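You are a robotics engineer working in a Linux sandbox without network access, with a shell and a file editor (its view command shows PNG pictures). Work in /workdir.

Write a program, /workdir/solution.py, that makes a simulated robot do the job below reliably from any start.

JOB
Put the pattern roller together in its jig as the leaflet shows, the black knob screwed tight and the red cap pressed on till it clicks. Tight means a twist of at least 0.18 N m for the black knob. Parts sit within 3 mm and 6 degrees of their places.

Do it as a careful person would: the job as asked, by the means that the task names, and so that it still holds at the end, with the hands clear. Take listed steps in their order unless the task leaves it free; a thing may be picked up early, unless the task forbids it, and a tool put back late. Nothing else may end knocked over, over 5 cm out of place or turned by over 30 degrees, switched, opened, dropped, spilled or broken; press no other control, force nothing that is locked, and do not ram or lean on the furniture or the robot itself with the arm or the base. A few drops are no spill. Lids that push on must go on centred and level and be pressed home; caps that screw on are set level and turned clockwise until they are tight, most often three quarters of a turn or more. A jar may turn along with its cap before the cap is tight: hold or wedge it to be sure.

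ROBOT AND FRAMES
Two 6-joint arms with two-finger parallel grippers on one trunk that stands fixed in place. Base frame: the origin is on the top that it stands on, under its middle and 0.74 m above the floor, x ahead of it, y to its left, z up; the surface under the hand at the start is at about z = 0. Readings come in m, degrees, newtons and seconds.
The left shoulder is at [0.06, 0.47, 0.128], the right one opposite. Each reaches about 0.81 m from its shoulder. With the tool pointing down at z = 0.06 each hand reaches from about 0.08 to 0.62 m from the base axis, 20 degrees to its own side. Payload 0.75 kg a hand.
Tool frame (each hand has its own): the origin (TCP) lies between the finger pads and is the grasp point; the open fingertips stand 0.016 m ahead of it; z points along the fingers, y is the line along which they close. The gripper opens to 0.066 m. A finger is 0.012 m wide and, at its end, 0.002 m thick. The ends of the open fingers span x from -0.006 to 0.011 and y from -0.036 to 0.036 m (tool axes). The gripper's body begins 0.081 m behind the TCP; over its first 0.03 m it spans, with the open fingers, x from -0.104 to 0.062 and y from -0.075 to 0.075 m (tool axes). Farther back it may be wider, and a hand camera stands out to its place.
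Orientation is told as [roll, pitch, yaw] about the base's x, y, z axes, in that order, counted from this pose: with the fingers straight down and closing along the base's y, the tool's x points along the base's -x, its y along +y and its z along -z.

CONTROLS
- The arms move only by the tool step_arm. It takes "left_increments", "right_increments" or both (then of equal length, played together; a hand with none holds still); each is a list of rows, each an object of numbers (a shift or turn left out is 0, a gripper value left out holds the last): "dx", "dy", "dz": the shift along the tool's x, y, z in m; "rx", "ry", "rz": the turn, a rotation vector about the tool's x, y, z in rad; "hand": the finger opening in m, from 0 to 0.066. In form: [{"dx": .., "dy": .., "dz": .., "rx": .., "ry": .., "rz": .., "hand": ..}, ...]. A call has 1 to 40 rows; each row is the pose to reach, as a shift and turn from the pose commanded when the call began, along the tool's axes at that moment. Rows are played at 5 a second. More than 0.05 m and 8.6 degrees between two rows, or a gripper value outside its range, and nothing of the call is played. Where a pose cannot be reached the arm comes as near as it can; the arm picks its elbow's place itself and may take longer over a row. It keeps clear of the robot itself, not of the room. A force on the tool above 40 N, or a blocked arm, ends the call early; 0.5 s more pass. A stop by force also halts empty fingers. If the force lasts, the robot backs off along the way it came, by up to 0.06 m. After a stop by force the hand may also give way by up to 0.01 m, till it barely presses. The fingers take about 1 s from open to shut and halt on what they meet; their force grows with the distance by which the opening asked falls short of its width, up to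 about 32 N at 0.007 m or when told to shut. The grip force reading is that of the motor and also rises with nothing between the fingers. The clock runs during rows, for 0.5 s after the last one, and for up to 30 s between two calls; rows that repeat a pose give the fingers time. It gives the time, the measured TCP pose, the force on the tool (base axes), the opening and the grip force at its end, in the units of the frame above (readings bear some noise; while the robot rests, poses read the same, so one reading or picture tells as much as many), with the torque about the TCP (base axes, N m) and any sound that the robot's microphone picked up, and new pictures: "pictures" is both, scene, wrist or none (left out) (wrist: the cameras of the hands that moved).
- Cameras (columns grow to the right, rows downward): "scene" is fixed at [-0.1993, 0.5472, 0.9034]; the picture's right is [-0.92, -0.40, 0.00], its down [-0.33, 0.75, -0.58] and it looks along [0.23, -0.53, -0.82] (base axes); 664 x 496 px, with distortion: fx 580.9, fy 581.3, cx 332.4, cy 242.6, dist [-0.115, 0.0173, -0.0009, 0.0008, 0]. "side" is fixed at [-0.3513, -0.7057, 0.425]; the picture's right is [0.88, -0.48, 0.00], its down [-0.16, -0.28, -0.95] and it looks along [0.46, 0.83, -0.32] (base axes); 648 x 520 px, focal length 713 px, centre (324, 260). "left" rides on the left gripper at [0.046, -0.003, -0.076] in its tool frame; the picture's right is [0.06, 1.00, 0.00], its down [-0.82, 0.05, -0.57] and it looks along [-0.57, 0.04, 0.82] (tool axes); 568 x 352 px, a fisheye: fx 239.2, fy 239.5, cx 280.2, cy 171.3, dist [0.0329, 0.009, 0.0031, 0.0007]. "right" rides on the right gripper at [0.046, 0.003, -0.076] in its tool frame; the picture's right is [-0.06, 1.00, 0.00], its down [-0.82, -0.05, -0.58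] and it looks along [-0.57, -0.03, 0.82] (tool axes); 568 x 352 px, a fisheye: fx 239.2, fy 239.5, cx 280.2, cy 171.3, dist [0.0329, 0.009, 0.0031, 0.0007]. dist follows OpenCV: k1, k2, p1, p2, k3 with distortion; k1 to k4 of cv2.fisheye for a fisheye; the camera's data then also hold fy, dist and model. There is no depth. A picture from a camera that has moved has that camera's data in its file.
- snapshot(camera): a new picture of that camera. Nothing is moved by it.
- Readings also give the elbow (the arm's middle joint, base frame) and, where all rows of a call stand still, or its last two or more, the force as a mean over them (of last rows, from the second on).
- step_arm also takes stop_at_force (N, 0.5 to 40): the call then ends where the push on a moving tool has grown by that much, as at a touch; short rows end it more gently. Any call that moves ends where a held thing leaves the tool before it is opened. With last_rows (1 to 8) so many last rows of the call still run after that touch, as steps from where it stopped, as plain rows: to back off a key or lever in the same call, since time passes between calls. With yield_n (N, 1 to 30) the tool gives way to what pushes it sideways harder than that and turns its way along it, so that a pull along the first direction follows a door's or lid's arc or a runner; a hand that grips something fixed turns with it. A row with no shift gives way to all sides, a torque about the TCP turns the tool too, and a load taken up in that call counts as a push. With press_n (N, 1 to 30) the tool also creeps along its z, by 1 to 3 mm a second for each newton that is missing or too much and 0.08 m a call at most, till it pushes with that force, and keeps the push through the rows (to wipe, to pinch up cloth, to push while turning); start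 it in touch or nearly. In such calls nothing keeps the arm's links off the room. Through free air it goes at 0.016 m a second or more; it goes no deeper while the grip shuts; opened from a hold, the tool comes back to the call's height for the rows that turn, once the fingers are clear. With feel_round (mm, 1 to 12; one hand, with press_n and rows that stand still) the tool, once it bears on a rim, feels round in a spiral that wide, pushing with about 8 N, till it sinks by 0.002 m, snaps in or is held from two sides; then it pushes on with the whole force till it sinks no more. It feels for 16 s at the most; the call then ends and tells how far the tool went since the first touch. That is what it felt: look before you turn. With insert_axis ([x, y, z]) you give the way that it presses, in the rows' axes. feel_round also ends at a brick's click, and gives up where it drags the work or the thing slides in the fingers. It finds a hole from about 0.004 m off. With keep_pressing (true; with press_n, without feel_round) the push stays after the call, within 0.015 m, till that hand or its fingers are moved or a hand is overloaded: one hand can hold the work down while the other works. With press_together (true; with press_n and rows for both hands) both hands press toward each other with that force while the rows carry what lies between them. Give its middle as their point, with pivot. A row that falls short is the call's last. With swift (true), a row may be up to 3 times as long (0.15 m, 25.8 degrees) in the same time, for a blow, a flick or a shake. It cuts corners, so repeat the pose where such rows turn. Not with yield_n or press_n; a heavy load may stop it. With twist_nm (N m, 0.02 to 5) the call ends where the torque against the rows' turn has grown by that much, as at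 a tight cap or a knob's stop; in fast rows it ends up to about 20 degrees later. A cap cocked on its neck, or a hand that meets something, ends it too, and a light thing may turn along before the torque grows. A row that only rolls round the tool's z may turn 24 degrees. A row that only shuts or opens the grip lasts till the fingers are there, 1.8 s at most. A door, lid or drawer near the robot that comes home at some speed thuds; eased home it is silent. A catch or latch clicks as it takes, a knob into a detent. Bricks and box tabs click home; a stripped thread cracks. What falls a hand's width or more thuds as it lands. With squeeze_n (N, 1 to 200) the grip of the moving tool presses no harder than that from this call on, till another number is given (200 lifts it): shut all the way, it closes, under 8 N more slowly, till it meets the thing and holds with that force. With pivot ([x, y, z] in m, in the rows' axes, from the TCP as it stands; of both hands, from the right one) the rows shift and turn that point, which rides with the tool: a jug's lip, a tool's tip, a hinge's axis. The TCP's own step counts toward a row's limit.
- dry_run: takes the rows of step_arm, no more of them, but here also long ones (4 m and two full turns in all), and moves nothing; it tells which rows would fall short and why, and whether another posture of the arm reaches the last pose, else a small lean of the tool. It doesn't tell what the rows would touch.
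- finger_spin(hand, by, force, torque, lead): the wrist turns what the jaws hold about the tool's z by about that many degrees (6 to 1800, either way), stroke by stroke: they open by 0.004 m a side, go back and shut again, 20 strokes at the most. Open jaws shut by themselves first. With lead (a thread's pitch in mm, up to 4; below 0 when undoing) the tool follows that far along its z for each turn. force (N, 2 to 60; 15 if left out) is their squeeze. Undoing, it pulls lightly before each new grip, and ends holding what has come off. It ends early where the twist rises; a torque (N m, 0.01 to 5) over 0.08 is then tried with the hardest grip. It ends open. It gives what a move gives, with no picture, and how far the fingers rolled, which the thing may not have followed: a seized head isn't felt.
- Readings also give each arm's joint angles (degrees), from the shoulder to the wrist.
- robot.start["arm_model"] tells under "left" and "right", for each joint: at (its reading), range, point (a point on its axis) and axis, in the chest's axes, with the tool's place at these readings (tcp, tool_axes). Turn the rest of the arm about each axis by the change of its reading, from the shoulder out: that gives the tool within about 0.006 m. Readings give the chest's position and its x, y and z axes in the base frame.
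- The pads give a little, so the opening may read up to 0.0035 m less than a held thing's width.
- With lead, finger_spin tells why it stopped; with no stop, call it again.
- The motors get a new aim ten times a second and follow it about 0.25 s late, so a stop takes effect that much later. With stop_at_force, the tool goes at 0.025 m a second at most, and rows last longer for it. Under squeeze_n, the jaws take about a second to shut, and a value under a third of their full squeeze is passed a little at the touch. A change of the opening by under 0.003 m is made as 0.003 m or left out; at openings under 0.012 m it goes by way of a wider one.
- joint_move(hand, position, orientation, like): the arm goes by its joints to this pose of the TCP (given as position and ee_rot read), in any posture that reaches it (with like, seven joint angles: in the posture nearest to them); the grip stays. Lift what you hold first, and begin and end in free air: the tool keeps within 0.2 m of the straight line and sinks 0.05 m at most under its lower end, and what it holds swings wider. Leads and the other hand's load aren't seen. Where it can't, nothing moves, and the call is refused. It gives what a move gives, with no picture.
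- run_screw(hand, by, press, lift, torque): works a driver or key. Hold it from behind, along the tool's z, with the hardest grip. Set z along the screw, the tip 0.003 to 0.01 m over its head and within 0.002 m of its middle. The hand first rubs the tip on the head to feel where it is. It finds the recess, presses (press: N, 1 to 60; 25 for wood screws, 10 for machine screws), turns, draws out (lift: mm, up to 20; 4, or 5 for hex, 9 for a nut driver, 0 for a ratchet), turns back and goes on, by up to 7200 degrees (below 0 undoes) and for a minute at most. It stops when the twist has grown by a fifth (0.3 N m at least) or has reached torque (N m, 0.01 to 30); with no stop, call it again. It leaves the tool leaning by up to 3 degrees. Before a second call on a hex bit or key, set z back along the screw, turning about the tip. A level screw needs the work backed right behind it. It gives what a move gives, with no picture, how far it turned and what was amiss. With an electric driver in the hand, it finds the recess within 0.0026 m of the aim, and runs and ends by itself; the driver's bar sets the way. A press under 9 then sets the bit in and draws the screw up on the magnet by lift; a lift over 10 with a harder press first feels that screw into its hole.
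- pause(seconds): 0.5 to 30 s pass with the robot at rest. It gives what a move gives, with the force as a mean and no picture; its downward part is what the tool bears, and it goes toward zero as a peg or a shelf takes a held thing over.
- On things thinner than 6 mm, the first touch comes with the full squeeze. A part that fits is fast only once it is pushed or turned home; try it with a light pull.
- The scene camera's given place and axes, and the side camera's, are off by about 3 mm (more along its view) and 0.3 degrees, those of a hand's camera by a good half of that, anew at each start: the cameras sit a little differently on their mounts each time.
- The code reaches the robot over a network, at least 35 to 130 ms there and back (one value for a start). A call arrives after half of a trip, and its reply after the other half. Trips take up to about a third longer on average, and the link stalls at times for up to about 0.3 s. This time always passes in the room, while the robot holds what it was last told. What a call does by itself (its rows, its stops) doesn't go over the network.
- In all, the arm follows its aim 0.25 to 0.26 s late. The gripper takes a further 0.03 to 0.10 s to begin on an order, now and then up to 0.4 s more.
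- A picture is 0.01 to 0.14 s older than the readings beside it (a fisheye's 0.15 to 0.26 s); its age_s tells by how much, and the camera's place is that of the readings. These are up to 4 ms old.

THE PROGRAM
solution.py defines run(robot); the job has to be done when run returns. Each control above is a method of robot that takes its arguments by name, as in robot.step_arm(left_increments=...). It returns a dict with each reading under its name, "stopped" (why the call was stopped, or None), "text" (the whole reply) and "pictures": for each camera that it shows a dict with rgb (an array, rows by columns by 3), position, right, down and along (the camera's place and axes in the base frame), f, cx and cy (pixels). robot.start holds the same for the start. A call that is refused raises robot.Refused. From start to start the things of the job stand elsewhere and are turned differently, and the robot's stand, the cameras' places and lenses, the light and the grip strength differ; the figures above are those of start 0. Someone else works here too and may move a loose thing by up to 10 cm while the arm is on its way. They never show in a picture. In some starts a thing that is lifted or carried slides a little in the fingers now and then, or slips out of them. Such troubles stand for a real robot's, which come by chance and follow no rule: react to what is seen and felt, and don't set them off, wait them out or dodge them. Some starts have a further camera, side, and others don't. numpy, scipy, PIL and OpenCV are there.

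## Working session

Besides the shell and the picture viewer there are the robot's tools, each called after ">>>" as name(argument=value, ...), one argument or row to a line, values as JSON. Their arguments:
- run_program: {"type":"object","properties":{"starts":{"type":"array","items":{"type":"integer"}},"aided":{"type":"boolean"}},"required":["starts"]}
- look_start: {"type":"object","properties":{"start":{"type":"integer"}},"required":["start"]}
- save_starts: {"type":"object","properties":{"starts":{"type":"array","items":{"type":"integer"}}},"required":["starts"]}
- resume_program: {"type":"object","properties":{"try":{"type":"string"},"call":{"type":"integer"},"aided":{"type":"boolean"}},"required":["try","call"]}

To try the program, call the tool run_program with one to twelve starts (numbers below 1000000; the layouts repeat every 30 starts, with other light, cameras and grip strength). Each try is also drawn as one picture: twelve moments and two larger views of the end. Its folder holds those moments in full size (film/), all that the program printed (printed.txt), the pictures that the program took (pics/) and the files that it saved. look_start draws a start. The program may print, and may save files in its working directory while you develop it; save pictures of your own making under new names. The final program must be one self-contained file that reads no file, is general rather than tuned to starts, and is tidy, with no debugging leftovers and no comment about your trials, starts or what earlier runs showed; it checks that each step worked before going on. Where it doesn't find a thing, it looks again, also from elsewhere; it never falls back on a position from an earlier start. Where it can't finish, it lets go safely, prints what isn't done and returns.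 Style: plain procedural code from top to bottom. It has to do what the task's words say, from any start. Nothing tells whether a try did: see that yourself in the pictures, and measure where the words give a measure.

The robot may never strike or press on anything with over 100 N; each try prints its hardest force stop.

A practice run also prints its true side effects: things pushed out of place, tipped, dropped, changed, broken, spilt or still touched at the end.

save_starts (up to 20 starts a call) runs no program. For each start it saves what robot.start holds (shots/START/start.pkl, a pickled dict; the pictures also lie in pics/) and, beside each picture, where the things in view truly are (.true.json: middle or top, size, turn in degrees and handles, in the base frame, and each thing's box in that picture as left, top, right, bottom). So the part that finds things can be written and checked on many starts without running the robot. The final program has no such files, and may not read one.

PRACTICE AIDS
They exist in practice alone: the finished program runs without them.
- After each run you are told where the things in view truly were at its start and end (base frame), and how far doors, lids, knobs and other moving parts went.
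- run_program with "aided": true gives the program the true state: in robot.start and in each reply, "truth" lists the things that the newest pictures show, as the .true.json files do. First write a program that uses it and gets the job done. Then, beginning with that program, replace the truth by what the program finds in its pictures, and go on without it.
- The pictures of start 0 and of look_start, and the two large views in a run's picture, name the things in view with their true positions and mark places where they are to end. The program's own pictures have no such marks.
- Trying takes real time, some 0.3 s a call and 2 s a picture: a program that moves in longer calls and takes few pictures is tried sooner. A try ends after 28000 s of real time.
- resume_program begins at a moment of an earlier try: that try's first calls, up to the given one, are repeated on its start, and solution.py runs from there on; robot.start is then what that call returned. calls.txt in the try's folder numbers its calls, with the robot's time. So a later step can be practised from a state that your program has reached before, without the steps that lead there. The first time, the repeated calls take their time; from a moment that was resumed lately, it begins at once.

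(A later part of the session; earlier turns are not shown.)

```bash
cd /workdir && cat src/50_motion.py src/60_plan.py
```

```text
# ---------------------------------------------------------------- moving
# Friction leaves each joint short of its command. Each arm keeps the command that it last gave and, for
# either way of each joint, the lead that the command needs; it learns these leads as it goes.

ROW_KEYS = ('dx', 'dy', 'dz', 'rx', 'ry', 'rz')
OPEN = 0.066


def call(arm, control, **options):
    try:
        reply = getattr(arm.robot, control)(**options)
    except arm.robot.Refused as refusal:
        raise Setback(str(refusal))
    if arm.side + '_position' in reply:
        take_reading(arm, reply)
    return reply


def rows_for(arm, commands):
    back = inv(forward(arm, arm.command)[0])
    return [dict(zip(ROW_KEYS, map(float, step_of(back @ forward(arm, joints)[0])))) for joints in commands]


def in_short_rows(arm, commands):
    rows, last = [], arm.command
    for command in commands:
        step = step_of(inv(forward(arm, last)[0]) @ forward(arm, command)[0])
        count = int(max(norm(step[:3]) / 0.042, norm(step[3:]) / (7.5 * DEG))) + 1
        rows += list(np.linspace(last, command, count + 1)[1:])
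        last = command
    return rows


def play(arm, commands, hand=None, picture=False, **options):
    """Sends joint commands as rows and keeps track of the command. Gives the last reply."""
    commands = in_short_rows(arm, commands)
    for first in range(0, len(commands), 40):
        batch = commands[first:first + 40]
        rows = rows_for(arm, batch)
        if hand is not None:
            rows = [dict(row, hand=float(hand)) for row in rows]
        wanted = 'wrist' if picture and first + 40 >= len(commands) else 'none'
        reply = call(arm, 'step_arm', pictures=wanted, **{arm.side + '_increments': rows}, **options)
        arm.command = batch[-1]
        if reply['stopped'] or 'out of reach' in reply['text']:
            arm.command = arm.joints + arm.leads.mean(0) * ('now the measured' not in reply['text'])
            arm.anchored = False
            raise Setback(reply['stopped'] or 'the arm fell short')
    if arm.load and arm.gap < arm.load.gap - 4 * MM:
        raise Setback('the part has left the fingers')
    return reply


def anchor(arm):
    """Gives the arm a known command at the place where it is. Only in free air."""
    joints = arm.joints + arm.leads.mean(0)
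    where = forward(arm, joints)[0]
    angles = Rotation.from_matrix(where[:3, :3] @ np.diag([-1.0, 1.0, -1.0])).as_euler('xyz', degrees=True)
    like = np.insert(np.degrees(joints), 2, 0)
    call(arm, 'joint_move', hand=arm.side, position=where[:3, 3].tolist(), orientation=angles.tolist(), like=like.tolist())
    arm.command, arm.anchored = joints, True


def joint_path(arm, targets, stride):
    """Joint readings along straight lines through true tool poses, easing in and out of each."""
    joints, path = arm.joints + arm.state[OFFSETS], []
    here = forward(arm, joints)[0]
    for target in targets:
        way, swing = target[:3, 3] - here[:3, 3], step_of(inv(here) @ target)[3:]
        length = max(norm(way) / stride, norm(swing) / (5.5 * DEG))
        count = max(1, int(np.ceil(length * 1.3)) + (length > 0.4))
        for share in np.arange(1, count + 1) / count:
            share -= 0.3 * np.sin(2 * np.pi * share) / (2 * np.pi)
            joints = inverse(arm, pose(here[:3, 3] + share * way, here[:3, :3] @ turn(share * swing)), joints)
            path.append(joints - arm.state[OFFSETS])
        here = target
    return path


def move(arm, *targets, stride=0.03, free=True, **options):
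    """Moves the tool through true poses. free tells that nothing is touched, so the leads can be learnt."""
    start, reached, command, way, commands = arm.joints, arm.joints, arm.command, np.zeros(6), []
    for goal in joint_path(arm, targets, stride):
        going = np.abs(goal - reached) > 0.04 * DEG
        way = np.where(going, np.sign(goal - reached), way)
        reached = np.where(going, goal, reached)
        command = np.where(going, goal + np.where(way > 0, arm.leads[1], arm.leads[0]), command)
        commands.append(command)
    reply = play(arm, commands + [command] * (1 + bool(options.get('picture'))), **options)
    if free and arm.anchored:
        far = min(1.0, norm(arm.joints - start) / (15 * DEG))
        for joint in np.flatnonzero(way):
            side = int(way[joint] > 0)
            change = np.clip(reached[joint] - arm.joints[joint], -0.8 * DEG, 0.8 * DEG) * (0.45 + 0.55 * far)
            arm.leads[side, joint] += change
            width = way[joint] * (arm.leads[side, joint] - arm.leads[1 - side, joint] - 0.5 * far * change)
            arm.leads[1 - side, joint] = arm.leads[side, joint] - way[joint] * np.clip(width, 0.05 * DEG, 2.5 * DEG)
    return reply


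def miss_of(arm, target, point=(0, 0, 0)):
    """How far a point of the tool is from where it would be at the target, and by what angle the tool is off."""
    here = tool_pose(arm)
    return carry(here, point) - carry(target, point), norm(step_of(inv(target) @ here)[3:])


def settle(arm, target, point, tolerance, height_weight=0.4):
    """Repeats a move in free air till a point of the tool is where it should be."""
    for attempt in range(8):
        offset, angle = miss_of(arm, target, point)
        if norm(offset * (1, 1, height_weight)) < tolerance * (1 + attempt / 8) and angle < 0.7 * DEG:
            return
        move(arm, target)


def joints_for(arm, targets):
    """Joint readings for true poses, one after the other, or None where the arm would be stretched or at a limit."""
    joints, path = arm.joints + arm.state[OFFSETS], []
    wrist = carry(inv(arm.tool_at_zero), arm.points[4])
    for target in targets:
        if norm(carry(target, wrist) - arm.points[1]) > 0.578:
            return None
        joints = inverse(arm, target, joints)
        path.append(joints - arm.state[OFFSETS])
        room = np.minimum(path[-1] - arm.limits[:, 0], arm.limits[:, 1] - path[-1])
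        if norm(step_of(inv(target) @ forward(arm, joints)[0])) > 1e-4 or room.min() < 2 * DEG:
            return None
    return path


def in_reach(arm, targets):
    """Whether the arm can take these true poses without meeting the robot itself."""
    path = joints_for(arm, targets)
    if path is None:
        return False
    return 'short' not in call(arm, 'dry_run', **{arm.side + '_increments': rows_for(arm, path + arm.leads.mean(0))})['text']


def set_fingers(arm, gap, rows=5, **options):
    return play(arm, [arm.command] * rows, hand=gap, **options)


def look(arm, reply=None):
    """The hand camera's view: from a reply that holds one, else from a new picture."""
    if reply is None or arm.side not in reply.get('pictures', {}):
        reply = call(arm, 'snapshot', camera=arm.side)
    return view_of(reply['pictures'][arm.side], mount_pose(arm), arm.gap)


def look_from(arm, *targets, **options):
    return look(arm, move(arm, *targets, picture=True, **options))


def hand_at(arm, position, pitch=0.0, swing=0.0):
    """A tool pose with the fingers down and the camera toward the arm's own side, leant and swung in degrees."""
    return pose(position, tool_axes(0, pitch, swing - 90 * arm.sign))


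def aloft(arm, target=None):
    """The pose straight above this one at which fingers and load pass over everything."""
    target = tool_pose(arm) if target is None else target
    lowest = min((target @ point)[2, 3] for point in [HOLD] + ([arm.load.pose] if arm.load else []))
    return shift(z=max(0.0, TRAVEL - lowest)) @ target


def rise(arm):
    """Takes the hand straight up into free air, where a lost command is set anew."""
    if aloft(arm)[2, 3] - tool_pose(arm)[2, 3] > 0.01:
        move(arm, aloft(arm), stride=0.015)
    if not arm.anchored:
        anchor(arm)


def park(arm):
    """Takes the hand up and back to its own side, out of the other's way."""
    spot = hand_at(arm, (0.2, 0.32 * arm.sign, 0.22))
    if norm(tool_pose(arm)[:3, 3] - spot[:3, 3]) > 0.02:
        rise(arm)
        move(arm, spot)


def ready_arm(robot, side):
    arm = make_arm(robot.start, side)
    arm.robot = robot
    arm.leads = (np.outer((-0.5, 0.5), (0.45, 0.8, 0.7, 0.15, 0.2, 0.3)) + (0, -0.4, -0.4, 0, 0, 0)) * DEG
    take_reading(arm, robot.start)
    learn_mount(arm, look(arm, robot.start))
    anchor(arm)
    return arm


# ---------------------------------------------------------------- choosing how to hold a part

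PITCHES = (0, -10, 10, -17, 17, -24, 24, -32)


def hand_shape(gap):
    """Fingers, body and camera of the gripper, in the tool's frame."""
    def slab(x, y, z):
        return oblong((x[1] - x[0]) / 2, abs(y[1] - y[0]) / 2, z) + (np.mean(x) * MM, np.mean(y) * MM, 0)
    solids = [[slab((-40, 62), (-75, 75), z) for z in (-160, -81)], [slab((28, 70), (-23, 23), z) for z in (-100, -68)],
              [slab((x, 0), (-28, 28), z) for x, z in ((-105, -160), (-105, -93), (-60, -81))]]
    for side in (-1, 1):
        inner = gap / 2 / MM
        solids.append([slab(x, side * (inner + np.array(y)), z) for x, y, z in
                       (((-27, 26), (7, 30), -81), ((-22, 22), (5, 27), -44), ((-1.2, 8.7), (0, 1.8), 16.2))])
    return joined(*(solid(loops, spacing=1.0) for loops in solids))


def clearance(hand, tool, points):
    local = carry(inv(tool), points)
    return min((local @ planes[:, :3].T - planes[:, 3]).max(1).min() for planes in hand.planes)


def obstacles(arm, target):
    """Points on the jig, on the parts that are in place and on the loose parts other than this one."""
    jig = jig_pose(arm)
    things = [(KINDS['jig'], jig)] + [(part.sort, jig @ part.pose) for part in arm.placed]
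    things += [(thing.sort, thing.pose) for thing in arm.around
               if norm(thing.pose[:2, 3] - target[:2, 3]) > thing.sort.width / 2]
    return np.vstack([carry(where, sort.shape.edges[:, :3]) for sort, where in things])


def grasp_pose(arm, stand, depth, pitch, swing):
    """The tool pose that puts the lower corner of the fingertips this high above the part's foot."""
    tool = hand_at(arm, (0, 0, 0), pitch, swing)
    tool[:3, 3] = stand[:3, 3] + (0, 0, depth + 4 * MM * abs(np.sin(pitch * DEG))) - carry(tool, HOLD[:3, 3])
    return tool


def swing_of(arm, tool):
    return wrap(np.arctan2(-tool[0, 1], tool[1, 1]) + arm.sign * np.pi / 2) / DEG


def facing_base(arm, stand):
    """A part's distance from the arm's own base, the way from it to that base, and the swing that suits it."""
    inward = arm.points[0, :2] - stand[:2, 3]
    swing = wrap(np.arctan2(inward[1], inward[0]) - arm.sign * np.pi / 2) / DEG
    return norm(inward), inward / norm(inward), 0.6 * swing + 4 * arm.sign


def route_between(start, end):
    """Poses for carrying something from over one place to over another, wide of the trunk."""
    corner = pose((max(start[0, 3], end[0, 3]), start[1, 3] if start[0, 3] < end[0, 3] else end[1, 3], start[2, 3]), start[:3, :3])
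    return [start, corner, end] if min(start[0, 3], end[0, 3]) < 0.09 else [start, end]


def plan_seating(arm, step, held, hand, points, room):
    """The turn about its pin with which a part, held this way, can be taken down to its seat; or None."""
    def tool(yaw, z):
        return jig_pose(arm) @ shift(0, step.y, z, yaw) @ inv(held)
    period = step.sort.period
    yaws = np.arange(0, 359 * DEG, period) if period else (np.arange(-60, 61, 15) - swing_of(arm, tool(0, 0))) * DEG
    for yaw in sorted(yaws, key=lambda yaw: abs(swing_of(arm, tool(yaw, 0)) - arm.sign))[:9 if not period else 2]:
        poses = [tool(yaw, TRAVEL), tool(yaw, step.seat)]
        if joints_for(arm, poses) and clearance(hand, poses[1], points) > min(room, 2 * MM):
            return yaw, poses
    return None


def plan_grasp(arm, step, stand):
    """Pitch, swing, opening and turn for taking a part from where it stands to its seat, the plainest way first."""
    sort, points = step.sort, obstacles(arm, stand)
    distance, inward, inward_swing = facing_base(arm, stand)
    near = np.clip((0.16 - distance) / 0.035, 0, 1)
    square = wrap(yaw_of(stand), sort.flats or sort.period) / DEG if sort.period else inward_swing * (near > 0)
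    swings = square + np.arange(-180, 181, sort.flats / DEG or 15)
    ways = [(pitch, swing) for pitch in PITCHES for swing in swings[np.abs(swings) < 110]]
    ways.sort(key=lambda way: abs(way[0] - 24 * near) + 0.1 * abs(way[1]) + 0.3 * abs(way[1] - square)
              + near * abs(way[1] - inward_swing))
    margin, trials = inward * (4 + step.setbacks) * MM, 0
    for spare, room in ((12 * MM, 3 * MM), (7 * MM, 0.5 * MM), (5 * MM, -2 * MM)):
        gap = min(OPEN, sort.width + spare)
        hand = hand_shape(gap)
        for pitch, swing in ways:
            grasp = grasp_pose(arm, stand, step.depth, pitch, swing)
            if trials > 5 or clearance(hand, grasp, points) < room or not joints_for(arm, [aloft(arm, grasp), grasp]):
                continue
            seating = plan_seating(arm, step, inv(grasp) @ stand, hand, points, room)
            if seating:
                trials += 1
                descent = [shift(*margin, z) @ grasp for z in np.linspace(0.08, -0.002, 9 if near else 2)]
                transit = route_between(aloft(arm, grasp), seating[1][0]) + seating[1][1:]
                if in_reach(arm, [aloft(arm), aloft(arm, grasp)] + descent + transit):
                    return SimpleNamespace(pitch=pitch, swing=swing, gap=gap, yaw=seating[0], stand=stand)
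    return None
```

```bash
cd /workdir && cat src/70_find.py src/80_work.py dev/t4.py dev/hook.py dev/build.sh dev/tr.sh dev/ov.py dev/sub.py dev/lib.py
```

```text
# ---------------------------------------------------------------- finding the jig and the parts

def find_jig(arm):
    """Finds the jig, then views it from several sides, which tells where the hand truly is."""
    for x, y in ((0.14, 0.11), (0.18, 0.2), (0.2, 0.05), (0.12, 0.25)):
        view = look_from(arm, aloft(arm), aloft(arm, hand_at(arm, (x, y * arm.sign + 0.03, 0.23), 5)))
        if not discover_jig(arm, view, np.array([x, (y - 0.11) * arm.sign, TABLE]), 0.2):
            continue
        middle, seen = jig_pose(arm)[:3, 3], 0
        for dx, dy, z, pitch, swing in ((0.02, 0.05, 0.19, 15, 30), (0, 0.05, 0.2, -12, -30), (0, 0.04, 0.165, 0, 0)):
            spot = aloft(arm, hand_at(arm, middle + (dx, dy * arm.sign, z), pitch, swing))
            seen += bool(joints_for(arm, [spot])) and track_jig(arm, look_from(arm, spot))
        if seen >= 2:
            return
    raise Setback('the jig is not to be found')


def survey(arm, spot, pitch, supports):
    """Looks at the table round a spot and notes the loose parts that stand there."""
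    view = look_from(arm, *route_between(aloft(arm), hand_at(arm, (*spot, 0.18), pitch)), hand=OPEN)
    arm.around = []
    for name in {step.name for step in arm.to_do}:
        for support in supports:
            height = max(support, BATTENS) if name == 'side plate' and support == BOARD else support
            arm.around += [thing for thing in locate(arm, view, KINDS[name], (*spot, height), 0.15) if thing.merit > 0.45]


def find_part(arm, step):
    """Finds a loose part: first on its own side of the jig, then from other places. Gives the arm and the thing."""
    home = arm.arms[step.side]
    spots = [(home, (0.11, 0.26 if home.sign > 0 else -0.18), 16, [BOARD])]
    for seeker in (home, home.other):
        spots += [(seeker, (x, y * seeker.sign), pitch, [BOARD, JIG_TOP]) for x, y, pitch in
                  ((0.12, 0.2, 5), (0.2, 0.27, 10), (0.03, 0.24, 10), (0.13, 0.06, 0), (0.21, 0.1, 0))]
    for seeker, spot, pitch, supports in spots:
        take_over(seeker)
        survey(seeker, spot, pitch, supports)
        things = [thing for thing in seeker.around if thing.sort is step.sort and
                  sum(norm(thing.pose[:2, 3] - place) < 8 * MM for place in step.misses) < 2]
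        if things:
            best = max(thing.merit for thing in things)
            things = [thing for thing in things if thing.merit > (0.6 if step.name == 'collar' else 0.999) * best]
            return seeker, max(things, key=lambda thing: norm(thing.pose[:2, 3] - seeker.points[0, :2]))
    raise Setback('it is not to be found')


def take_over(arm):
    """Gives this arm the room over the jig."""
    park(arm.other)
    if arm.jig is None:
        find_jig(arm)


# ---------------------------------------------------------------- taking a part and putting it on its pin

def view_part(arm, step, route, gap):
    """Moves on toward the part and looks at it again."""
    if not track_part(arm, look_from(arm, *route, hand=gap), step.sort):
        step.misses.append(part_pose(arm)[:2, 3])
        raise Setback('it is not where it was seen')


def draw_out(arm, step):
    """Reaches in low for a part that stands too near the arm's own base, and draws it out into the open."""
    def short_of(distance, lift):
        stand = part_pose(arm)
        _, inward, swing = facing_base(arm, stand)
        return shift(*-distance * inward, lift) @ grasp_pose(arm, stand, 1.3 * MM, 40, swing)

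    gap, before = min(OPEN, step.sort.width + 16 * MM), step.sort.width / 2 + 12 * MM
    view_part(arm, step, [aloft(arm), aloft(arm, short_of(before, 0)), short_of(before, 0.05)], gap)
    view_part(arm, step, [short_of(before, 0.012)], gap)
    rest_part(arm, [TABLE, BOARD])
    move(arm, short_of(before - 3 * MM, 2 * MM), stride=0.005)
    move(arm, short_of(before - 6 * MM, 0), stride=0.005)
    settle(arm, short_of(before - 6 * MM, 0), HOLD[:3, 3], 1 * MM, 1.0)
    try:
        move(arm, short_of(0, 0), stride=0.002, free=False)
    except Setback:
        pass  # the arm has come as near to its base as it may, and the fingers may well reach
    set_fingers(arm, 0, 6)
    if arm.gap > step.sort.width / 2:
        move(arm, short_of(0.055, 1 * MM), stride=0.008, free=False)
    set_fingers(arm, gap, 4)
    move(arm, shift(*-0.012 * facing_base(arm, part_pose(arm))[1], 0.012) @ tool_pose(arm), free=False)
    rise(arm)


def pick(arm, step, plan):
    """Closes in on a part, looking again on the way, grips it and lifts it clear of what it stood on."""
    sort = step.sort
    over = sort.height - step.depth

    def grasp(lift=0.0):
        stand = part_pose(arm)
        turned = wrap(yaw_of(stand) - yaw_of(plan.stand)) / DEG if sort.period else 0.0
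        return shift(z=lift) @ grasp_pose(arm, stand, step.depth, plan.pitch, plan.swing + turned)

    view_part(arm, step, route_between(aloft(arm), aloft(arm, grasp())) + [grasp(over + 0.045)], plan.gap)
    view_part(arm, step, [grasp(over + 0.014)], plan.gap)
    rest_part(arm, [TABLE, BOARD, JIG_TOP] + [BATTENS] * (step.name == 'side plate'))
    move(arm, grasp(over + 0.004), stride=0.01)
    settle(arm, grasp(over + 0.004), HOLD[:3, 3], 1.2 * MM)
    move(arm, grasp(2 * MM), stride=0.01)
    move(arm, grasp(), stride=0.01)
    settle(arm, grasp(), HOLD[:3, 3], 0.9 * MM, 1.0)
    set_fingers(arm, 0, 7)
    if not -4.5 * MM < arm.gap - sort.width < 2 * MM:
        raise Setback('the fingers did not close on it')
    held = inv(tool_pose(arm)) @ upright(part_pose(arm))
    held[1, 3] = 0
    arm.load = SimpleNamespace(sort=sort, pose=held, gap=arm.gap, opening=plan.gap, yaw=plan.yaw, origin=part_pose(arm),
                               doubt=spread(0.6, 0.6, 0.5, 0.7, 0.7, 1.5 if sort.period else 0.01))
    if not see_load(arm, look_from(arm, shift(z=0.035) @ tool_pose(arm), stride=0.012)):
        raise Setback('it does not show between the fingers')


def aim(arm, step, z, offset=(0, 0, 0)):
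    """The tool pose that holds the load upright over its pin, with its foot at this height."""
    where = shift(offset[0], step.y + offset[1], z, arm.load.yaw + offset[2])
    return jig_pose(arm) @ where @ inv(arm.load.pose)


def foot_height(arm):
    return (inv(jig_pose(arm)) @ tool_pose(arm) @ arm.load.pose)[2, 3]


def lower(arm, step, goal, stride, offset=(0, 0, 0)):
    """Lowers the load till its foot is at the goal or something bears it. Tells whether it got there."""
    height = asked = foot_height(arm)
    while height > goal + 0.6 * MM:
        drop = min(stride, height - goal + 1.5 * MM)
        asked -= drop
        move(arm, aim(arm, step, asked, offset), stride=0.005, free=False)
        before, height = height, foot_height(arm)
        if before - height < 0.3 * drop and height - asked > 5 * MM:
            break
    return height < goal + 2 * MM


def sight(arm, view, pushes=(0.2, 6)):
    """Measures the load and the jig in one view."""
    if not see_load(arm, view):
        raise Setback('it does not show between the fingers')
    return track_jig(arm, view, pushes)


def bring(arm, step):
    """Carries the load over its pin, keeping away from the trunk."""
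    if not sight(arm, look_from(arm, *route_between(aloft(arm), aim(arm, step, TRAVEL))), (1.5, 6)):
        find_jig(arm)
        sight(arm, look_from(arm, aim(arm, step, TRAVEL)))


def enter(arm, step, depth):
    """Gets the load's hole this far over the tip of its pin. Where it bears on the tip, it is lifted and tried anew."""
    twist = 3 * DEG * (step.sort.period == 90 * DEG)
    stack = wrap(yaw_of(arm.placed[-1].pose), np.pi / 2) if step.name.endswith('ring') else 0.0
    for x, y, yaw in ((0, 0, 0), (0, 0, 0), (0, 1, 1), (0, -1, -1), (1, 0, 2), (-1, 0, -2), (0, 2, 0), (0, -2, 0)):
        offset = (x * MM, y * MM, stack + yaw * twist)
        sight(arm, look_from(arm, aim(arm, step, step.entry + 9 * MM, offset), stride=0.012), (0.5, 6))
        start = aim(arm, step, step.entry + 2.5 * MM, offset)
        move(arm, start, stride=0.005)
        settle(arm, start, arm.load.pose[:3, 3], 0.55 * MM)
        if lower(arm, step, step.entry - depth, 3 * MM, offset):
            return
        move(arm, aim(arm, step, step.entry + 4 * MM, offset), stride=0.005, free=False)
    raise Setback('it does not go on its pin')


def let_go(arm):
    """Opens the fingers a little and rises straight up."""
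    opening, arm.load = arm.load.opening, None
    set_fingers(arm, opening)
    return look_from(arm, shift(z=0.012) @ aloft(arm), stride=0.015)


def see_placed(arm, step, view):
    """The part's pose in the jig's frame if the view shows it on its seat, else None."""
    track_jig(arm, view, (1.5, 6))
    seen = inv(camera_pose(arm)) @ jig_pose(arm)
    doubt = spread(0.7, 0.7, 2.5, 0.7, 0.7, 4 if step.sort.period == 90 * DEG else 0.3)
    result = fit(view, step.sort.shape, seen @ shift(0, step.y, step.seat), doubt, screens_of(arm))
    where = inv(seen) @ result.pose
    return where if result.share > 0.5 and result.count >= 10 and abs(where[2, 3] - step.seat) < 2.5 * MM else None


def put_on(arm, step):
    bring(arm, step)
    enter(arm, step, 7 * MM)
    if not lower(arm, step, step.seat, 8 * MM):
        raise Setback('it sticks above its seat')
    where = see_placed(arm, step, let_go(arm))
    note('PLACED', step.name, None if where is None else step_of(where) * U)
    arm.placed.append(SimpleNamespace(sort=step.sort, pose=shift(0, step.y, step.seat, 0 if where is None else yaw_of(where))))


def setup(robot):
    arms = {side: ready_arm(robot, side) for side in ('left', 'right')}
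    to_do = [SimpleNamespace(name=name, sort=KINDS[name], side=side, y=y * MM, entry=entry * MM, seat=seat * MM, depth=depth * MM, misses=[], setbacks=0)
             for name, side, y, entry, seat, depth in LEAFLET]
    placed = []
    for side, other in (('left', 'right'), ('right', 'left')):
        arms[side].other, arms[side].arms, arms[side].placed, arms[side].to_do = arms[other], arms, placed, to_do
    return arms, to_do

def run(robot):
    robot = Spy(robot)
    try:
        arms, to_do = setup(robot)
        while len(to_do) > 2:
            step = to_do[0]; note('STEP', step.name)
            for attempt in range(4):
                arm = arms[step.side]
                try:
                    arm, thing = find_part(arms['left'], step)
                    follow_part(arm, thing)
                    plan = facing_base(arm, thing.pose)[0] > 0.12 and plan_grasp(arm, step, thing.pose)
                    if not plan:
                        draw_out(arm, step); continue
                    pick(arm, step, plan)
                    break
                except Setback as e:
                    note('SETBACK', e)
                    step.setbacks += 1
                    if arm.load or attempt == 3: raise
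                    rise(arm)
            put_on(arm, step); to_do.pop(0); checkpoint(arms, to_do)
        for arm in arms.values(): park(arm)
        checkpoint(arms, to_do)
    finally:
        dump()
# ---- development logging (not part of the final file)
import pickle, copy, time
LOG = []; FITS = []
U = np.array([1000, 1000, 1000, 57.3, 57.3, 57.3])
np.set_printoptions(suppress=True, linewidth=220, precision=1)
TRACE = open('trace.txt', 'w')
NCALL = [0]; WALL = {}; NOW = [0]; T0 = time.time()
def note(*a):
    print(NCALL[0], *a, file=TRACE, flush=True)
class Spy:
    def __init__(s, robot): s._r = robot; s.start = robot.start; s.Refused = robot.Refused; LOG.append(('start', None, robot.start))
    def __getattr__(s, name):
        def f(**kw):
            t0 = time.time()
            try: r = getattr(s._r, name)(**kw)
            except s.Refused as e: note('REFUSED', name, e); raise
            NCALL[0] += 1; key = name + ('P' if r.get('pictures') else ''); w = WALL.setdefault(key, [0, 0]); w[0] += 1; w[1] += time.time() - t0; NOW[0] = r.get('time_s', NOW[0])
            LOG.append((name, kw, dict(r)))
            t = r['text']; extra = [l for l in t.split('\n') if l and not l.startswith(('time_s', 'left_', 'right_', 'chest', 'truth', 'pictures', 'The picture')) and 'joints allow' not in l]
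            if name == 'dry_run': note('dry', t[:150])
            elif r.get('stopped') or (extra and not r.get('pictures')) or 'sound' in t or 'short' in t: note('TEXT', name, r.get('stopped'), extra)
            return r
        return f
def checkpoint(arms, to_do):
    keep = {s: {k: copy.deepcopy(v) for k, v in vars(a).items() if k not in ('robot', 'other', 'arms', 'to_do', 'around')} for s, a in arms.items()}
    pickle.dump((keep, len(to_do), NCALL[0]), open('state_%d.pkl' % NCALL[0], 'wb')); note('CHECKPOINT t=%s wall=%.0f' % (NOW[0], time.time() - T0))
def dump():
    note('WALL', round(time.time() - T0), {k: (v[0], round(v[1])) for k, v in WALL.items()})
    pickle.dump(LOG, open('log.pkl', 'wb')); pickle.dump(FITS, open('fits.pkl', 'wb'))
def _wrap(name, after):
    old = globals()[name]
    def new(*a, **kw):
        r = old(*a, **kw); after(r, *a, **kw); return r
    globals()[name] = new
def _move(r, arm, *targets, **kw):
    o, a = miss_of(arm, targets[-1]); s = ''
    if arm.load and arm.jig is not None:
        w = step_of(upright(inv(jig_pose(arm))) @ tool_pose(arm) @ arm.load.pose @ shift(yaw=-arm.load.yaw)) * U
        if abs(w[0]) < 10: s = 'foot %s' % (step_of(inv(jig_pose(arm)) @ tool_pose(arm) @ arm.load.pose @ shift(yaw=-arm.load.yaw)) * U)
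    note('mv', arm.side[0], 'F' if kw.get('free', True) else 'c', targets[-1][:3, 3] * 1000, 'miss', o * 1000, '%.1f' % (a / DEG), 'F', r[arm.side + '_contact_force'], s)
_wrap('move', _move)
LAST = [None]
def _fit(r, view, shape, *a, **kw):
    name = next((k for k, s in KINDS.items() if s.shape is shape), 'fingers'); LAST[0] = r
    if r.count: FITS.append((NCALL[0], name, r.edges.pixels.astype(np.float32), (abs(r.miss) < 1) & (r.found > .25), r.share, r.pose))
_wrap('fit', _fit)
def _sh(): return '%.2f/%d' % (LAST[0].share, LAST[0].count)
_wrap('track_jig', lambda r, arm, *a, **k: note('jig', r, _sh(), step_of(jig_pose(arm)) * U))
_wrap('track_part', lambda r, arm, *a: note('part', r, _sh(), step_of(part_pose(arm)) * U))
_wrap('see_load', lambda r, arm, *a: note('load', r, ['%.2f/%d' % (f[4], f[3].sum()) for f in FITS[-2:]], step_of(inv(HOLD) @ arm.load.pose @ pose((0, 0, 0), np.diag([-1., 1, -1])))[:3] * 1000, 'up', arm.load.pose[:2, 2] / DEG, 'yaw %.1f' % (yaw_of(arm.load.pose) / DEG), 'gap', arm.gap))
_wrap('survey', lambda r, arm, *a: note('survey', [(next(k for k, s in KINDS.items() if s is t.sort), np.round(t.pose[:3, 3] * 1000).astype(int).tolist(), round(float(t.merit), 2)) for t in arm.around]))
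_wrap('plan_grasp', lambda r, *a: note('plan', r and {k: round(float(v), 3) for k, v in vars(r).items() if k != 'stand'}))
#!/bin/sh
# build.sh testfile -> solution.py
cd /workdir; cat src/[0-8]*.py dev/hook.py "$1" > solution.py; python -c "import ast;ast.parse(open('solution.py').read())"
#!/bin/sh
# tr.sh run [from] [to] [exclude-regex]
sed 's/  */ /g; s/\[ /[/g; s/ \]/]/g' /workdir/runs/$1*/trace.txt | awk -v a=${2:-0} -v b=${3:-99999} '$1>=a && $1<=b' | grep -Ev "${4:-^zzz}" | cut -c1-220
# ov.py run cols scale call[:name]... -> dev/a.png  (pictures with the fits made on them)
import sys,glob,pickle,cv2,numpy as np
d=glob.glob('/workdir/runs/'+sys.argv[1]+'*')[0]; cols=int(sys.argv[2]); S=float(sys.argv[3])
L=pickle.load(open(d+'/log.pkl','rb')); F=pickle.load(open(d+'/fits.pkl','rb')); ims=[]
for a in sys.argv[4:]:
    i,*nm=a.split(':'); i=int(i)
    while not L[i][2].get('pictures'): i-=1
    p=list(L[i][2]['pictures'].values())[0]; im=cv2.resize(np.ascontiguousarray(p['rgb'][:,:,::-1]),None,fx=S,fy=S,interpolation=cv2.INTER_CUBIC)
    best={}
    for f in F:
        if f[0]==i and (not nm or any(n and n in f[1] for n in nm)) and (f[1] not in best or f[3].sum()>best[f[1]][3].sum()): best[f[1]]=f
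    for f in best.values():
        for q,g in zip(f[2],f[3]): cv2.circle(im,(int(((q[0]+.5)*S-.5)*16),int(((q[1]+.5)*S-.5)*16)),10,(0,255,0) if g else (0,0,255),-1,cv2.LINE_AA,4)
    if S>1.5 and p['rgb'].shape[1]==568: im=im[:int(300*S),int(150*S):int(410*S)].copy()
    cv2.putText(im,str(i),(4,16),0,.55,(0,255,255),1); ims.append(im)
H=max(a.shape[0] for a in ims); W=max(a.shape[1] for a in ims)
ims=[cv2.copyMakeBorder(a,0,H-a.shape[0],0,W-a.shape[1],cv2.BORDER_CONSTANT) for a in ims]
while len(ims)%cols: ims.append(np.zeros_like(ims[0]))
cv2.imwrite('/workdir/dev/a.png',np.vstack([np.hstack(ims[i:i+cols]) for i in range(0,len(ims),cols)]))
def sub(f,a,b):
    f='/workdir/'+f; s=open(f).read(); assert s.count(a)==1,(f,a,s.count(a)); open(f,'w').write(s.replace(a,b))
def between(f,a,b,new):
    f='/workdir/'+f; s=open(f).read(); i=s.index(a); j=s.index(b,i) if b else len(s); open(f,'w').write(s[:i]+new+s[j:])
import glob, pickle, sys, json
for f in sorted(glob.glob('/workdir/src/[0-7]*.py')): exec(compile(open(f).read(), f, 'exec'))
def camT(p): return pose(p['position'], Rotation.from_matrix(np.stack([p['right'],p['down'],p['along']],1)).as_matrix())
def toolT(r,h): return pose(r[h+'_position'], tool_axes(*r[h+'_ee_rot']))
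def draw(rgb, fits, S=2):
    im=cv2.resize(np.ascontiguousarray(rgb[:,:,::-1]),None,fx=S,fy=S,interpolation=cv2.INTER_CUBIC)
    for f in fits:
        if not f.count: continue
        for q,m,w in zip(f.edges.pixels,f.miss,f.found):
            cv2.circle(im,(int(((q[0]+.5)*S-.5)*16),int(((q[1]+.5)*S-.5)*16)),12,(0,255,0) if abs(m)<1 and w>.25 else (0,0,255),-1,cv2.LINE_AA,4)
    return im
def sheet(ims, cols, out='/workdir/dev/a.png'):
    H=max(a.shape[0] for a in ims); W=max(a.shape[1] for a in ims)
    ims=[cv2.copyMakeBorder(a,0,H-a.shape[0],0,W-a.shape[1],cv2.BORDER_CONSTANT) for a in ims]
    while len(ims)%cols: ims.append(np.zeros_like(ims[0]))
    cv2.imwrite(out,np.vstack([np.hstack(ims[i:i+cols]) for i in range(0,len(ims),cols)]))
np.set_printoptions(suppress=True, linewidth=200, precision=2)
def mkview(r,h,mount=None):
    p=r['pictures'][h]
    if mount is None: mount=inv(toolT(r,h))@camT(p)
    return SimpleNamespace(lens=p,image=cv2.GaussianBlur(np.float32(p['rgb']),(0,0),0.6),clear=clear_part(p,mount,r[h+'_finger_gap']))
def mkarm(start,h):
    m=start['arm_model'][h]; c=np.array(start['chest position']); I=[0,1,3,4,5,6]
    ax=np.array(m['axis'])[I]; ax/=norm(ax,axis=1,keepdims=True)
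    return SimpleNamespace(zero=np.radians(m['at'])[I],points=np.array(m['point'])[I]+c,axes=ax,tool_at_zero=pose(np.array(m['tcp'])+c,Rotation.from_matrix(np.array(m['tool_axes']).T).as_matrix()))
def rq(r,h): return np.radians(r[h+'_joint angles'])[[0,1,3,4,5,6]]
U=np.array([1000,1000,1000,57.3,57.3,57.3])
NAMES={'blue wave ring':'blue ring','orange diamond ring':'orange ring','teal bubble ring':'teal ring','red zigzag ring':'red ring','brass collar':'collar','square core':'core','ink roller':'ink roller','wooden grip':'grip','side plate':'side plate','black knob':'knob','red axle cap':'red cap'}
def truths(r):
    t=r.get('truth',[]); return [(NAMES[x['name']],x) for x in (t['things'] if isinstance(t,dict) else t) if x['name'] in NAMES]
def plot(series, W=620, H=420, title=''):
    im=np.full((H,W,3),255,np.uint8); allx=np.concatenate([s[0] for s in series]); ally=np.concatenate([s[1] for s in series])
    x0,x1,y0,y1=allx.min(),allx.max()+1e-9,ally.min(),ally.max()+1e-9
    f=lambda x,y:(int(45+(x-x0)/(x1-x0)*(W-55)),int(H-25-(y-y0)/(y1-y0)*(H-45)))
    for y in np.linspace(y0,y1,6): cv2.line(im,f(x0,y),f(x1,y),(230,230,230)); cv2.putText(im,'%.2f'%y,(0,f(x0,y)[1]),0,.4,(0,0,0))
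    for x in np.linspace(x0,x1,5): cv2.putText(im,'%.2f'%x,(f(x,y0)[0]-25,H-5),0,.4,(0,0,0))
    for (x,y),c in zip(series,[(0,0,220),(0,150,0),(220,0,0),(0,160,220),(200,0,200),(0,0,0),(128,128,128)]):
        P=np.array([f(a,b) for a,b in zip(x,y)]); cv2.polylines(im,[P],False,c,1,cv2.LINE_AA)
        for p in P: cv2.circle(im,tuple(map(int,p)),2,c,-1)
    cv2.putText(im,title,(60,15),0,.5,(0,0,0)); return im
```

```bash
cd /workdir && ls; ls runs | tail -20; ls runs/015_start0; head -30 runs/015_start0/calls.txt; tail -5 runs/015_start0/calls.txt; cat runs/015_start0/printed.txt | tail -20; python - <<'E'
import json
t=json.load(open('shots/0/pics/000_scene.true.json'))
print(json.dumps(t)[:3500])
E
```

```text
dev
pics
runs
shots
solution.py
src
start0
004_start0
005_start0
006_start0
007_start1
008_start36
008_start37
008_start49
008_start53
008_start54
008_start57
008_start68
008_start70
009_start0
010_start0
011_start0
012_start0
013_start0
014_start0
015_start0
015_start49
calls.txt
film
film.png
fits.pkl
log.pkl
pics
printed.txt
solution.py
state_108.pkl
state_137.pkl
state_162.pkl
state_187.pkl
state_39.pkl
state_79.pkl
trace.txt
1 0.9 s joint_move
2 1.7 s joint_move
3 7.1 s step_arm
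4 12.8 s step_arm
5 17.3 s step_arm
6 21.8 s step_arm
7 24.6 s step_arm
8 27.9 s step_arm
9 31.8 s dry_run
10 35.8 s step_arm
11 37.4 s step_arm
12 38.8 s step_arm
13 39.8 s step_arm
14 41.2 s step_arm
15 42.1 s step_arm
16 43.1 s step_arm
17 45.4 s step_arm
18 47.4 s step_arm
19 52.3 s step_arm
20 53.9 s step_arm
21 55.4 s step_arm
22 56.4 s step_arm
23 57.3 s step_arm
24 58.3 s step_arm
25 59.5 s step_arm
26 60.4 s step_arm
27 61.6 s step_arm
28 63.1 s step_arm
29 64.5 s step_arm
30 65.8 s step_arm
215 453.3 s step_arm
216 459.5 s step_arm
217 467.4 s step_arm
218 475.9 s step_arm
219 482.7 s step_arm
  File "solution.py", line 1227, in run
    draw_out(arm, step); continue
    ~~~~~~~~^^^^^^^^^^^
  File "solution.py", line 1026, in draw_out
    view_part(arm, step, [aloft(arm), aloft(arm, short_of(before, 0)), short_of(before, 0.05)], gap)
    ~~~~~~~~~^^^^^^^^^^^^^^^^^^^^^^^^^^^^^^^^^^^^^^^^^^^^^^^^^^^^^^^^^^^^^^^^^^^^^^^^^^^^^^^^^^^^^^^
  File "solution.py", line 1013, in view_part
    if not track_part(arm, look_from(arm, *route, hand=gap), step.sort):
                           ~~~~~~~~~^^^^^^^^^^^^^^^^^^^^^^^
  File "solution.py", line 818, in look_from
    return look(arm, move(arm, *targets, picture=True, **options))
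                     ~~~~^^^^^^^^^^^^^^^^^^^^^^^^^^^^^^^^^^^^^^^^
  File "solution.py", line 1185, in new
    r = old(*a, **kw); after(r, *a, **kw); return r
  File "solution.py", line 756, in move
    reply = play(arm, commands + [command] * (1 + bool(options.get('picture'))), **options)
  File "solution.py", line 715, in play
    raise Setback(reply['stopped'] or 'the arm fell short')
<run_path>.Setback: the arm fell short
{"time_s": 0.0, "things": [{"name": "blue wave ring", "centre": [0.139, 0.207, 0.015], "size": [0.052, 0.052, 0.014], "yaw": -95.0, "tilt": 0, "foot_top_z": [0.008, 0.022], "box": [214, 314, 245, 343]}, {"name": "orange diamond ring", "centre": [0.051, 0.3, 0.015], "size": [0.052, 0.052, 0.014], "yaw": -83.0, "tilt": 0, "foot_top_z": [0.008, 0.022], "box": [233, 379, 265, 413]}, {"name": "teal bubble ring", "centre": [0.146, 0.292, 0.015], "size": [0.052, 0.052, 0.014], "yaw": -71.0, "tilt": 0, "foot_top_z": [0.008, 0.022], "box": [184, 353, 217, 385]}, {"name": "red zigzag ring", "centre": [0.044, 0.215, 0.015], "size": [0.052, 0.052, 0.014], "yaw": -59.0, "tilt": 0, "foot_top_z": [0.008, 0.022], "box": [261, 337, 292, 369]}, {"name": "brass collar", "centre": [0.079, 0.359, 0.012], "size": [0.024, 0.023, 0.008], "yaw": 85.0, "tilt": 0, "foot_top_z": [0.008, 0.016], "box": [208, 414, 224, 430]}, {"name": "brass collar", "centre": [0.129, 0.355, 0.012], "size": [0.024, 0.023, 0.008], "yaw": 85.0, "tilt": 0, "foot_top_z": [0.008, 0.016], "box": [182, 399, 198, 415]}, {"name": "square core", "centre": [0.145, -0.128, 0.036], "size": [0.018, 0.018, 0.056], "yaw": -92.0, "tilt": 0, "foot_top_z": [0.008, 0.064], "box": [301, 168, 314, 195]}, {"name": "ink roller", "centre": [0.143, -0.193, 0.044], "size": [0.026, 0.025, 0.071], "yaw": -92.0, "tilt": 0, "foot_top_z":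 [0.008, 0.079], "box": [316, 142, 329, 173]}, {"name": "wooden grip", "centre": [0.141, -0.258, 0.044], "size": [0.028, 0.027, 0.072], "yaw": -92.0, "tilt": 0, "foot_top_z": [0.008, 0.08], "box": [329, 121, 343, 153]}, {"name": "side plate", "centre": [0.019, -0.189, 0.019], "size": [0.15, 0.036, 0.006], "yaw": -92.0, "tilt": 0, "foot_top_z": [0.016, 0.022], "box": [354, 157, 393, 211]}, {"name": "black knob", "centre": [0.082, -0.231, 0.017], "size": [0.032, 0.03, 0.018], "yaw": 88.0, "tilt": 0, "foot_top_z": [0.008, 0.026], "box": [349, 155, 365, 170]}, {"name": "red axle cap", "centre": [0.084, -0.151, 0.016], "size": [0.018, 0.018, 0.015], "yaw": 88.0, "tilt": 0, "foot_top_z": [0.008, 0.023], "box": [336, 185, 346, 196]}, {"name": "pattern roller leaflet", "centre": [0.406, 0.001, 0.133], "size": [0.42, 0.193, 0.265], "yaw": -92.0, "tilt": 0, "foot_top_z": [0.0, 0.265], "box": [18, 39, 258, 299]}, {"name": "roller frame", "centre": [0.125, 0.03, 0.072], "size": [0.15, 0.036, 0.094], "yaw": -90.0, "tilt": 0, "foot_top_z": [0.025, 0.119], "box": [254, 194, 308, 284]}, {"name": "roller jig", "centre": [0.125, 0.03, 0.015], "size": [0.19, 0.11, 0.03], "yaw": -90.0, "tilt": 0, "foot_top_z": [0.0, 0.03], "box": [231, 202, 330, 307]}, {"name": "teal t-shirt", "centre": [0.509, 0.553, 0.03], "corners": [[0.428, 0.612, 0.05], [0.478, 0.428, 0.019], [0.613, 0.522, 0.002], [0.569, 0.632, 0.035]], "top_z": 0.078, "own_corners": [[0.543, 0.542, 0.002], [0.534, 0.484, 0.002], [0.553, 0.521, 0.023], [0.474, 0.553, 0.002]], "lies_open": 0.21, "neck": [0.476, 0.49, 0.003], "box": [-14, 352, -8, 378]}]}
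```

View /workdir/start0/pics/000_scene.png

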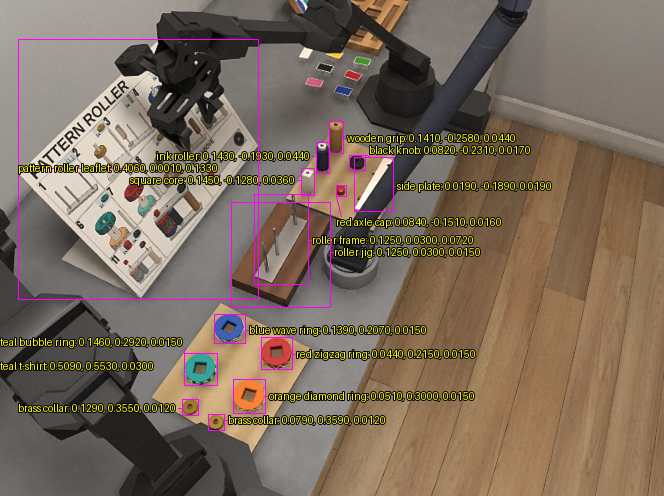

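```bash
cd /workdir && sh dev/tr.sh 015_start0 180 230 | cut -c1-330; awk '{print $4}' runs/015_start0/calls.txt | sort | uniq -c; python - <<'E'
import pickle
L=pickle.load(open('/workdir/runs/015_start0/log.pkl','rb'))
print(len(L)); print([ (i,l[0]) for i,l in enumerate(L) if l[0]!='step_arm'])
E
grep -v step_arm runs/015_start0/calls.txt
```

```text
180 mv l F [125.2 85.1 116.8] miss [0.4 -0. 0.4] 0.1 F [-0.1, 2.0, -2.3] foot [0.4 57. 97.9 0. -0.1 -0.]
181 mv l c [125.2 85.1 114.2] miss [-0.3 -0.5 0.2] 0.2 F [0.7, 0.3, 1.8] foot [-0.3 56.5 95.1 0.1 -0.1 -0.1]
182 mv l c [125.2 85.1 111.2] miss [-0.6 0.2 0.7] 0.1 F [-1.2, -0.3, 1.9] foot [-0.6 57.2 92.6 0. 0.1 -0.]
183 mv l c [125.2 85.1 108.2] miss [0.3 0.2 -0.] 0.2 F [-0.7, 1.1, 1.3] foot [0.2 57.2 88.9 0.1 0.2 0.1]
184 mv l c [125.2 85.1 105.8] miss [0.6 0.6 -0.7] 0.1 F [1.7, -1.6, 2.8] foot [0.6 57.6 85.9 0. -0. 0.1]
185 mv l c [125.2 85.1 98.8] miss [-0.3 -0. 1.2] 0.2 F [1.1, -1.5, 2.3] foot [-0.2 56.9 80.7 -0.2 -0.1 -0.]
187 mv l F [124.9 85.5 173.] miss [-0.1 0.7 -0.5] 0.1 F [0.8, 0.2, -3.5] 
187 jig True 0.93/278 [125. 31.5 -0.3 0. 0. -0.2]
187 PLACED red ring [-0.2 57.1 80.9 -0. 0.2 -2.3]
187 CHECKPOINT t=354.6 wall=588
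187 STEP collar
188 mv l F [110. 260. 180.] miss [0.3 -0.5 3.] 0.8 F [0.8, -4.3, 1.3] 
188 survey [('collar', [80, 362, 5], 0.92)]
189 mv l F [87.3 325.7 69.] miss [-0. -1.5 0.6] 0.3 F [0.2, -1.0, 2.0] 
189 part True 0.95/104 [79.1 362.3 3.4 0. -0. 0.]
190 mv l F [85.6 325.8 29.1] miss [0.4 1.5 0.2] 0.1 F [1.3, -0.6, 2.8] 
190 part True 0.96/106 [79.1 361.3 5.9 0.1 -0. 0.]
191 mv l F [85. 327.3 23.6] miss [0.5 -0.2 -0.5] 0.1 F [1.3, 0.3, 1.5] 
192 mv l F [84.5 330.3 21.6] miss [0.3 -1.1 0.5] 0.4 F [1.9, -5.5, 0.9] 
193 mv l F [84.5 330.3 21.6] miss [0.3 -0.9 0.4] 0.4 F [2.3, -4.4, 5.8] 
194 mv l c [81.4 347.9 21.6] miss [-0.5 -0.8 0.7] 0.2 F [2.2, -4.5, 1.4] 
196 mv l c [90.9 293.8 22.6] miss [-0.1 -2. -0.6] 0.1 F [-1.5, 3.5, 1.5] 
198 mv l c [92.7 279.7 34.3] miss [0.6 -1.2 -0.3] 0.2 F [-0.3, 0.0, -3.4] 
199 mv l F [93.3 278.6 154.9] miss [0.4 -1.3 -1.2] 0.1 F [2.2, 0.6, -2.8] 
200 mv l F [110. 260. 180.] miss [-0.6 1.3 -0.3] 0.5 F [-0.7, -3.6, 1.3] 
200 survey []
201 mv l F [120. 200. 180.] miss [1.1 0.1 -1.2] 0.4 F [-1.6, 3.4, -1.9] 
201 survey [('side plate', [84, 165, 15], 0.49), ('side plate', [102, 163, 15], 0.47), ('side plate', [82, 168, 31], 0.46)]
202 mv l F [200. 270. 180.] miss [-0.9 1.4 1.6] 0.3 F [1.9, -4.4, 0.7] 
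202 survey []
203 mv l F [30. 240. 180.] miss [-1.5 -1.1 -1.] 0.2 F [2.2, 4.4, -2.1] 
203 survey [('collar', [88, 311, 10], 0.9), ('collar', [83, 307, 27], 0.79), ('ink roller', [123, 96, 30], 0.57), ('side plate', [-21, 276, 15], 0.46), ('side plate', [-19, 272, 29], 0.47)]
204 dry every row is in reach
204 plan {'pitch': 0.0, 'swing': 0.0, 'gap': 0.036, 'yaw': -0.003}
205 mv l F [82.8 303.7 96.5] miss [0. 0.3 1.1] 0.1 F [-1.4, -0.9, 2.5] 
205 part False 0.26/29 [82.8 307.5 27.5 0. -0. -0.]
205 SETBACK it is not where it was seen
206 mv l F [82.8 304. 161.] miss [0.5 0.2 0.9] 0.4 F [-0.9, 0.2, -3.4] 
207 mv l F [110. 260. 180.] miss [0.3 -0.5 -2.] 0.2 F [0.5, 2.5, -1.3] 
207 survey [('ink roller', [94, 304, 11], 0.49)]
208 mv l F [120. 200. 180.] miss [0.4 -0. -0.4] 0.2 F [-0.8, 2.7, -0.9] 
208 survey [('ink roller', [125, 95, 32], 0.46)]
209 mv l F [200. 270. 180.] miss [-0.2 0.8 -1.6] 0.4 F [1.8, -3.9, 1.2] 
209 survey []
210 mv l F [30. 240. 180.] miss [-0. 0.9 1.1] 0.4 F [1.4, 3.7, -2.6] 
210 survey [('collar', [88, 311, 10], 0.94), ('collar', [82, 307, 28], 0.77), ('ink roller', [122, 95, 30], 0.59), ('side plate', [-21, 278, 15], 0.46), ('side plate', [-20, 272, 30], 0.47)]
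211 dry every row is in reach
211 plan {'pitch': 0.0, 'swing': 0.0, 'gap': 0.036, 'yaw': -0.003}
212 mv l F [82.3 303.6 96.9] miss [0.5 0.5 2.5] 0.4 F [0.0, -1.1, 2.7] 
212 part False 0.22/24 [82.3 307.3 27.9 0. -0. -0.]
212 SETBACK it is not where it was seen
213 mv l F [82.7 304.1 161.] miss [0.1 -0.2 0.1] 0.5 F [1.0, 0.1, -2.1] 
214 mv l F [110. 260. 180.] miss [0.1 -2.5 -1.4] 0.6 F [0.1, 4.6, -1.8] 
214 survey [('ink roller', [94, 303, 11], 0.5)]
215 mv l F [120. 200. 180.] miss [-2. -1.2 -0.7] 0.2 F [-1.5, 4.1, -1.6] 
215 survey [('ink roller', [125, 95, 32], 0.66), ('side plate', [98, 163, 15], 0.48), ('side plate', [80, 167, 28], 0.47)]
216 mv l F [200. 270. 180.] miss [-0.5 0.6 -1.7] 0.4 F [1.8, -4.4, 0.1] 
216 survey []
217 mv l F [30. 240. 180.] miss [2.1 0.8 -0.3] 0.3 F [1.4, 0.6, -1.9] 
217 survey [('collar', [88, 310, 10], 0.94), ('collar', [83, 307, 28], 0.81), ('ink roller', [122, 95, 30], 0.56), ('side plate', [-21, 279, 16], 0.48), ('side plate', [-22, 261, 15], 0.46), ('side plate', [-19, 274, 29]
218 mv l F [130. 60. 180.] miss [-1.4 -2.2 -0.7] 0.5 F [-0.8, 4.8, -1.2] 
218 survey [('collar', [111, -68, 9], 0.56), ('side plate', [124, -21, 33], 0.47)]
218 plan None
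219 TEXT step_arm None ['left hand out of reach, approached as far as the arm can: row 8 (row 8: joint 5 at its end (1 is at the shoulder); short by 0.011 m and 5.0 degrees)']
219 SETBACK the arm fell short
219 WALL 825 {'joint_move': (2, 2), 'step_arm': (140, 328), 'step_armP': (69, 387), 'dry_run': (8, 29)}
      8 dry_run
      2 joint_move
    209 step_arm
220
[(0, 'start'), (1, 'joint_move'), (2, 'joint_move'), (9, 'dry_run'), (46, 'dry_run'), (82, 'dry_run'), (110, 'dry_run'), (139, 'dry_run'), (164, 'dry_run'), (204, 'dry_run'), (211, 'dry_run')]
1 0.9 s joint_move
2 1.7 s joint_move
9 31.8 s dry_run
46 106.3 s dry_run
82 169.1 s dry_run
110 218.5 s dry_run
139 269.9 s dry_run
164 315.3 s dry_run
204 408.3 s dry_run
211 439.8 s dry_run
```

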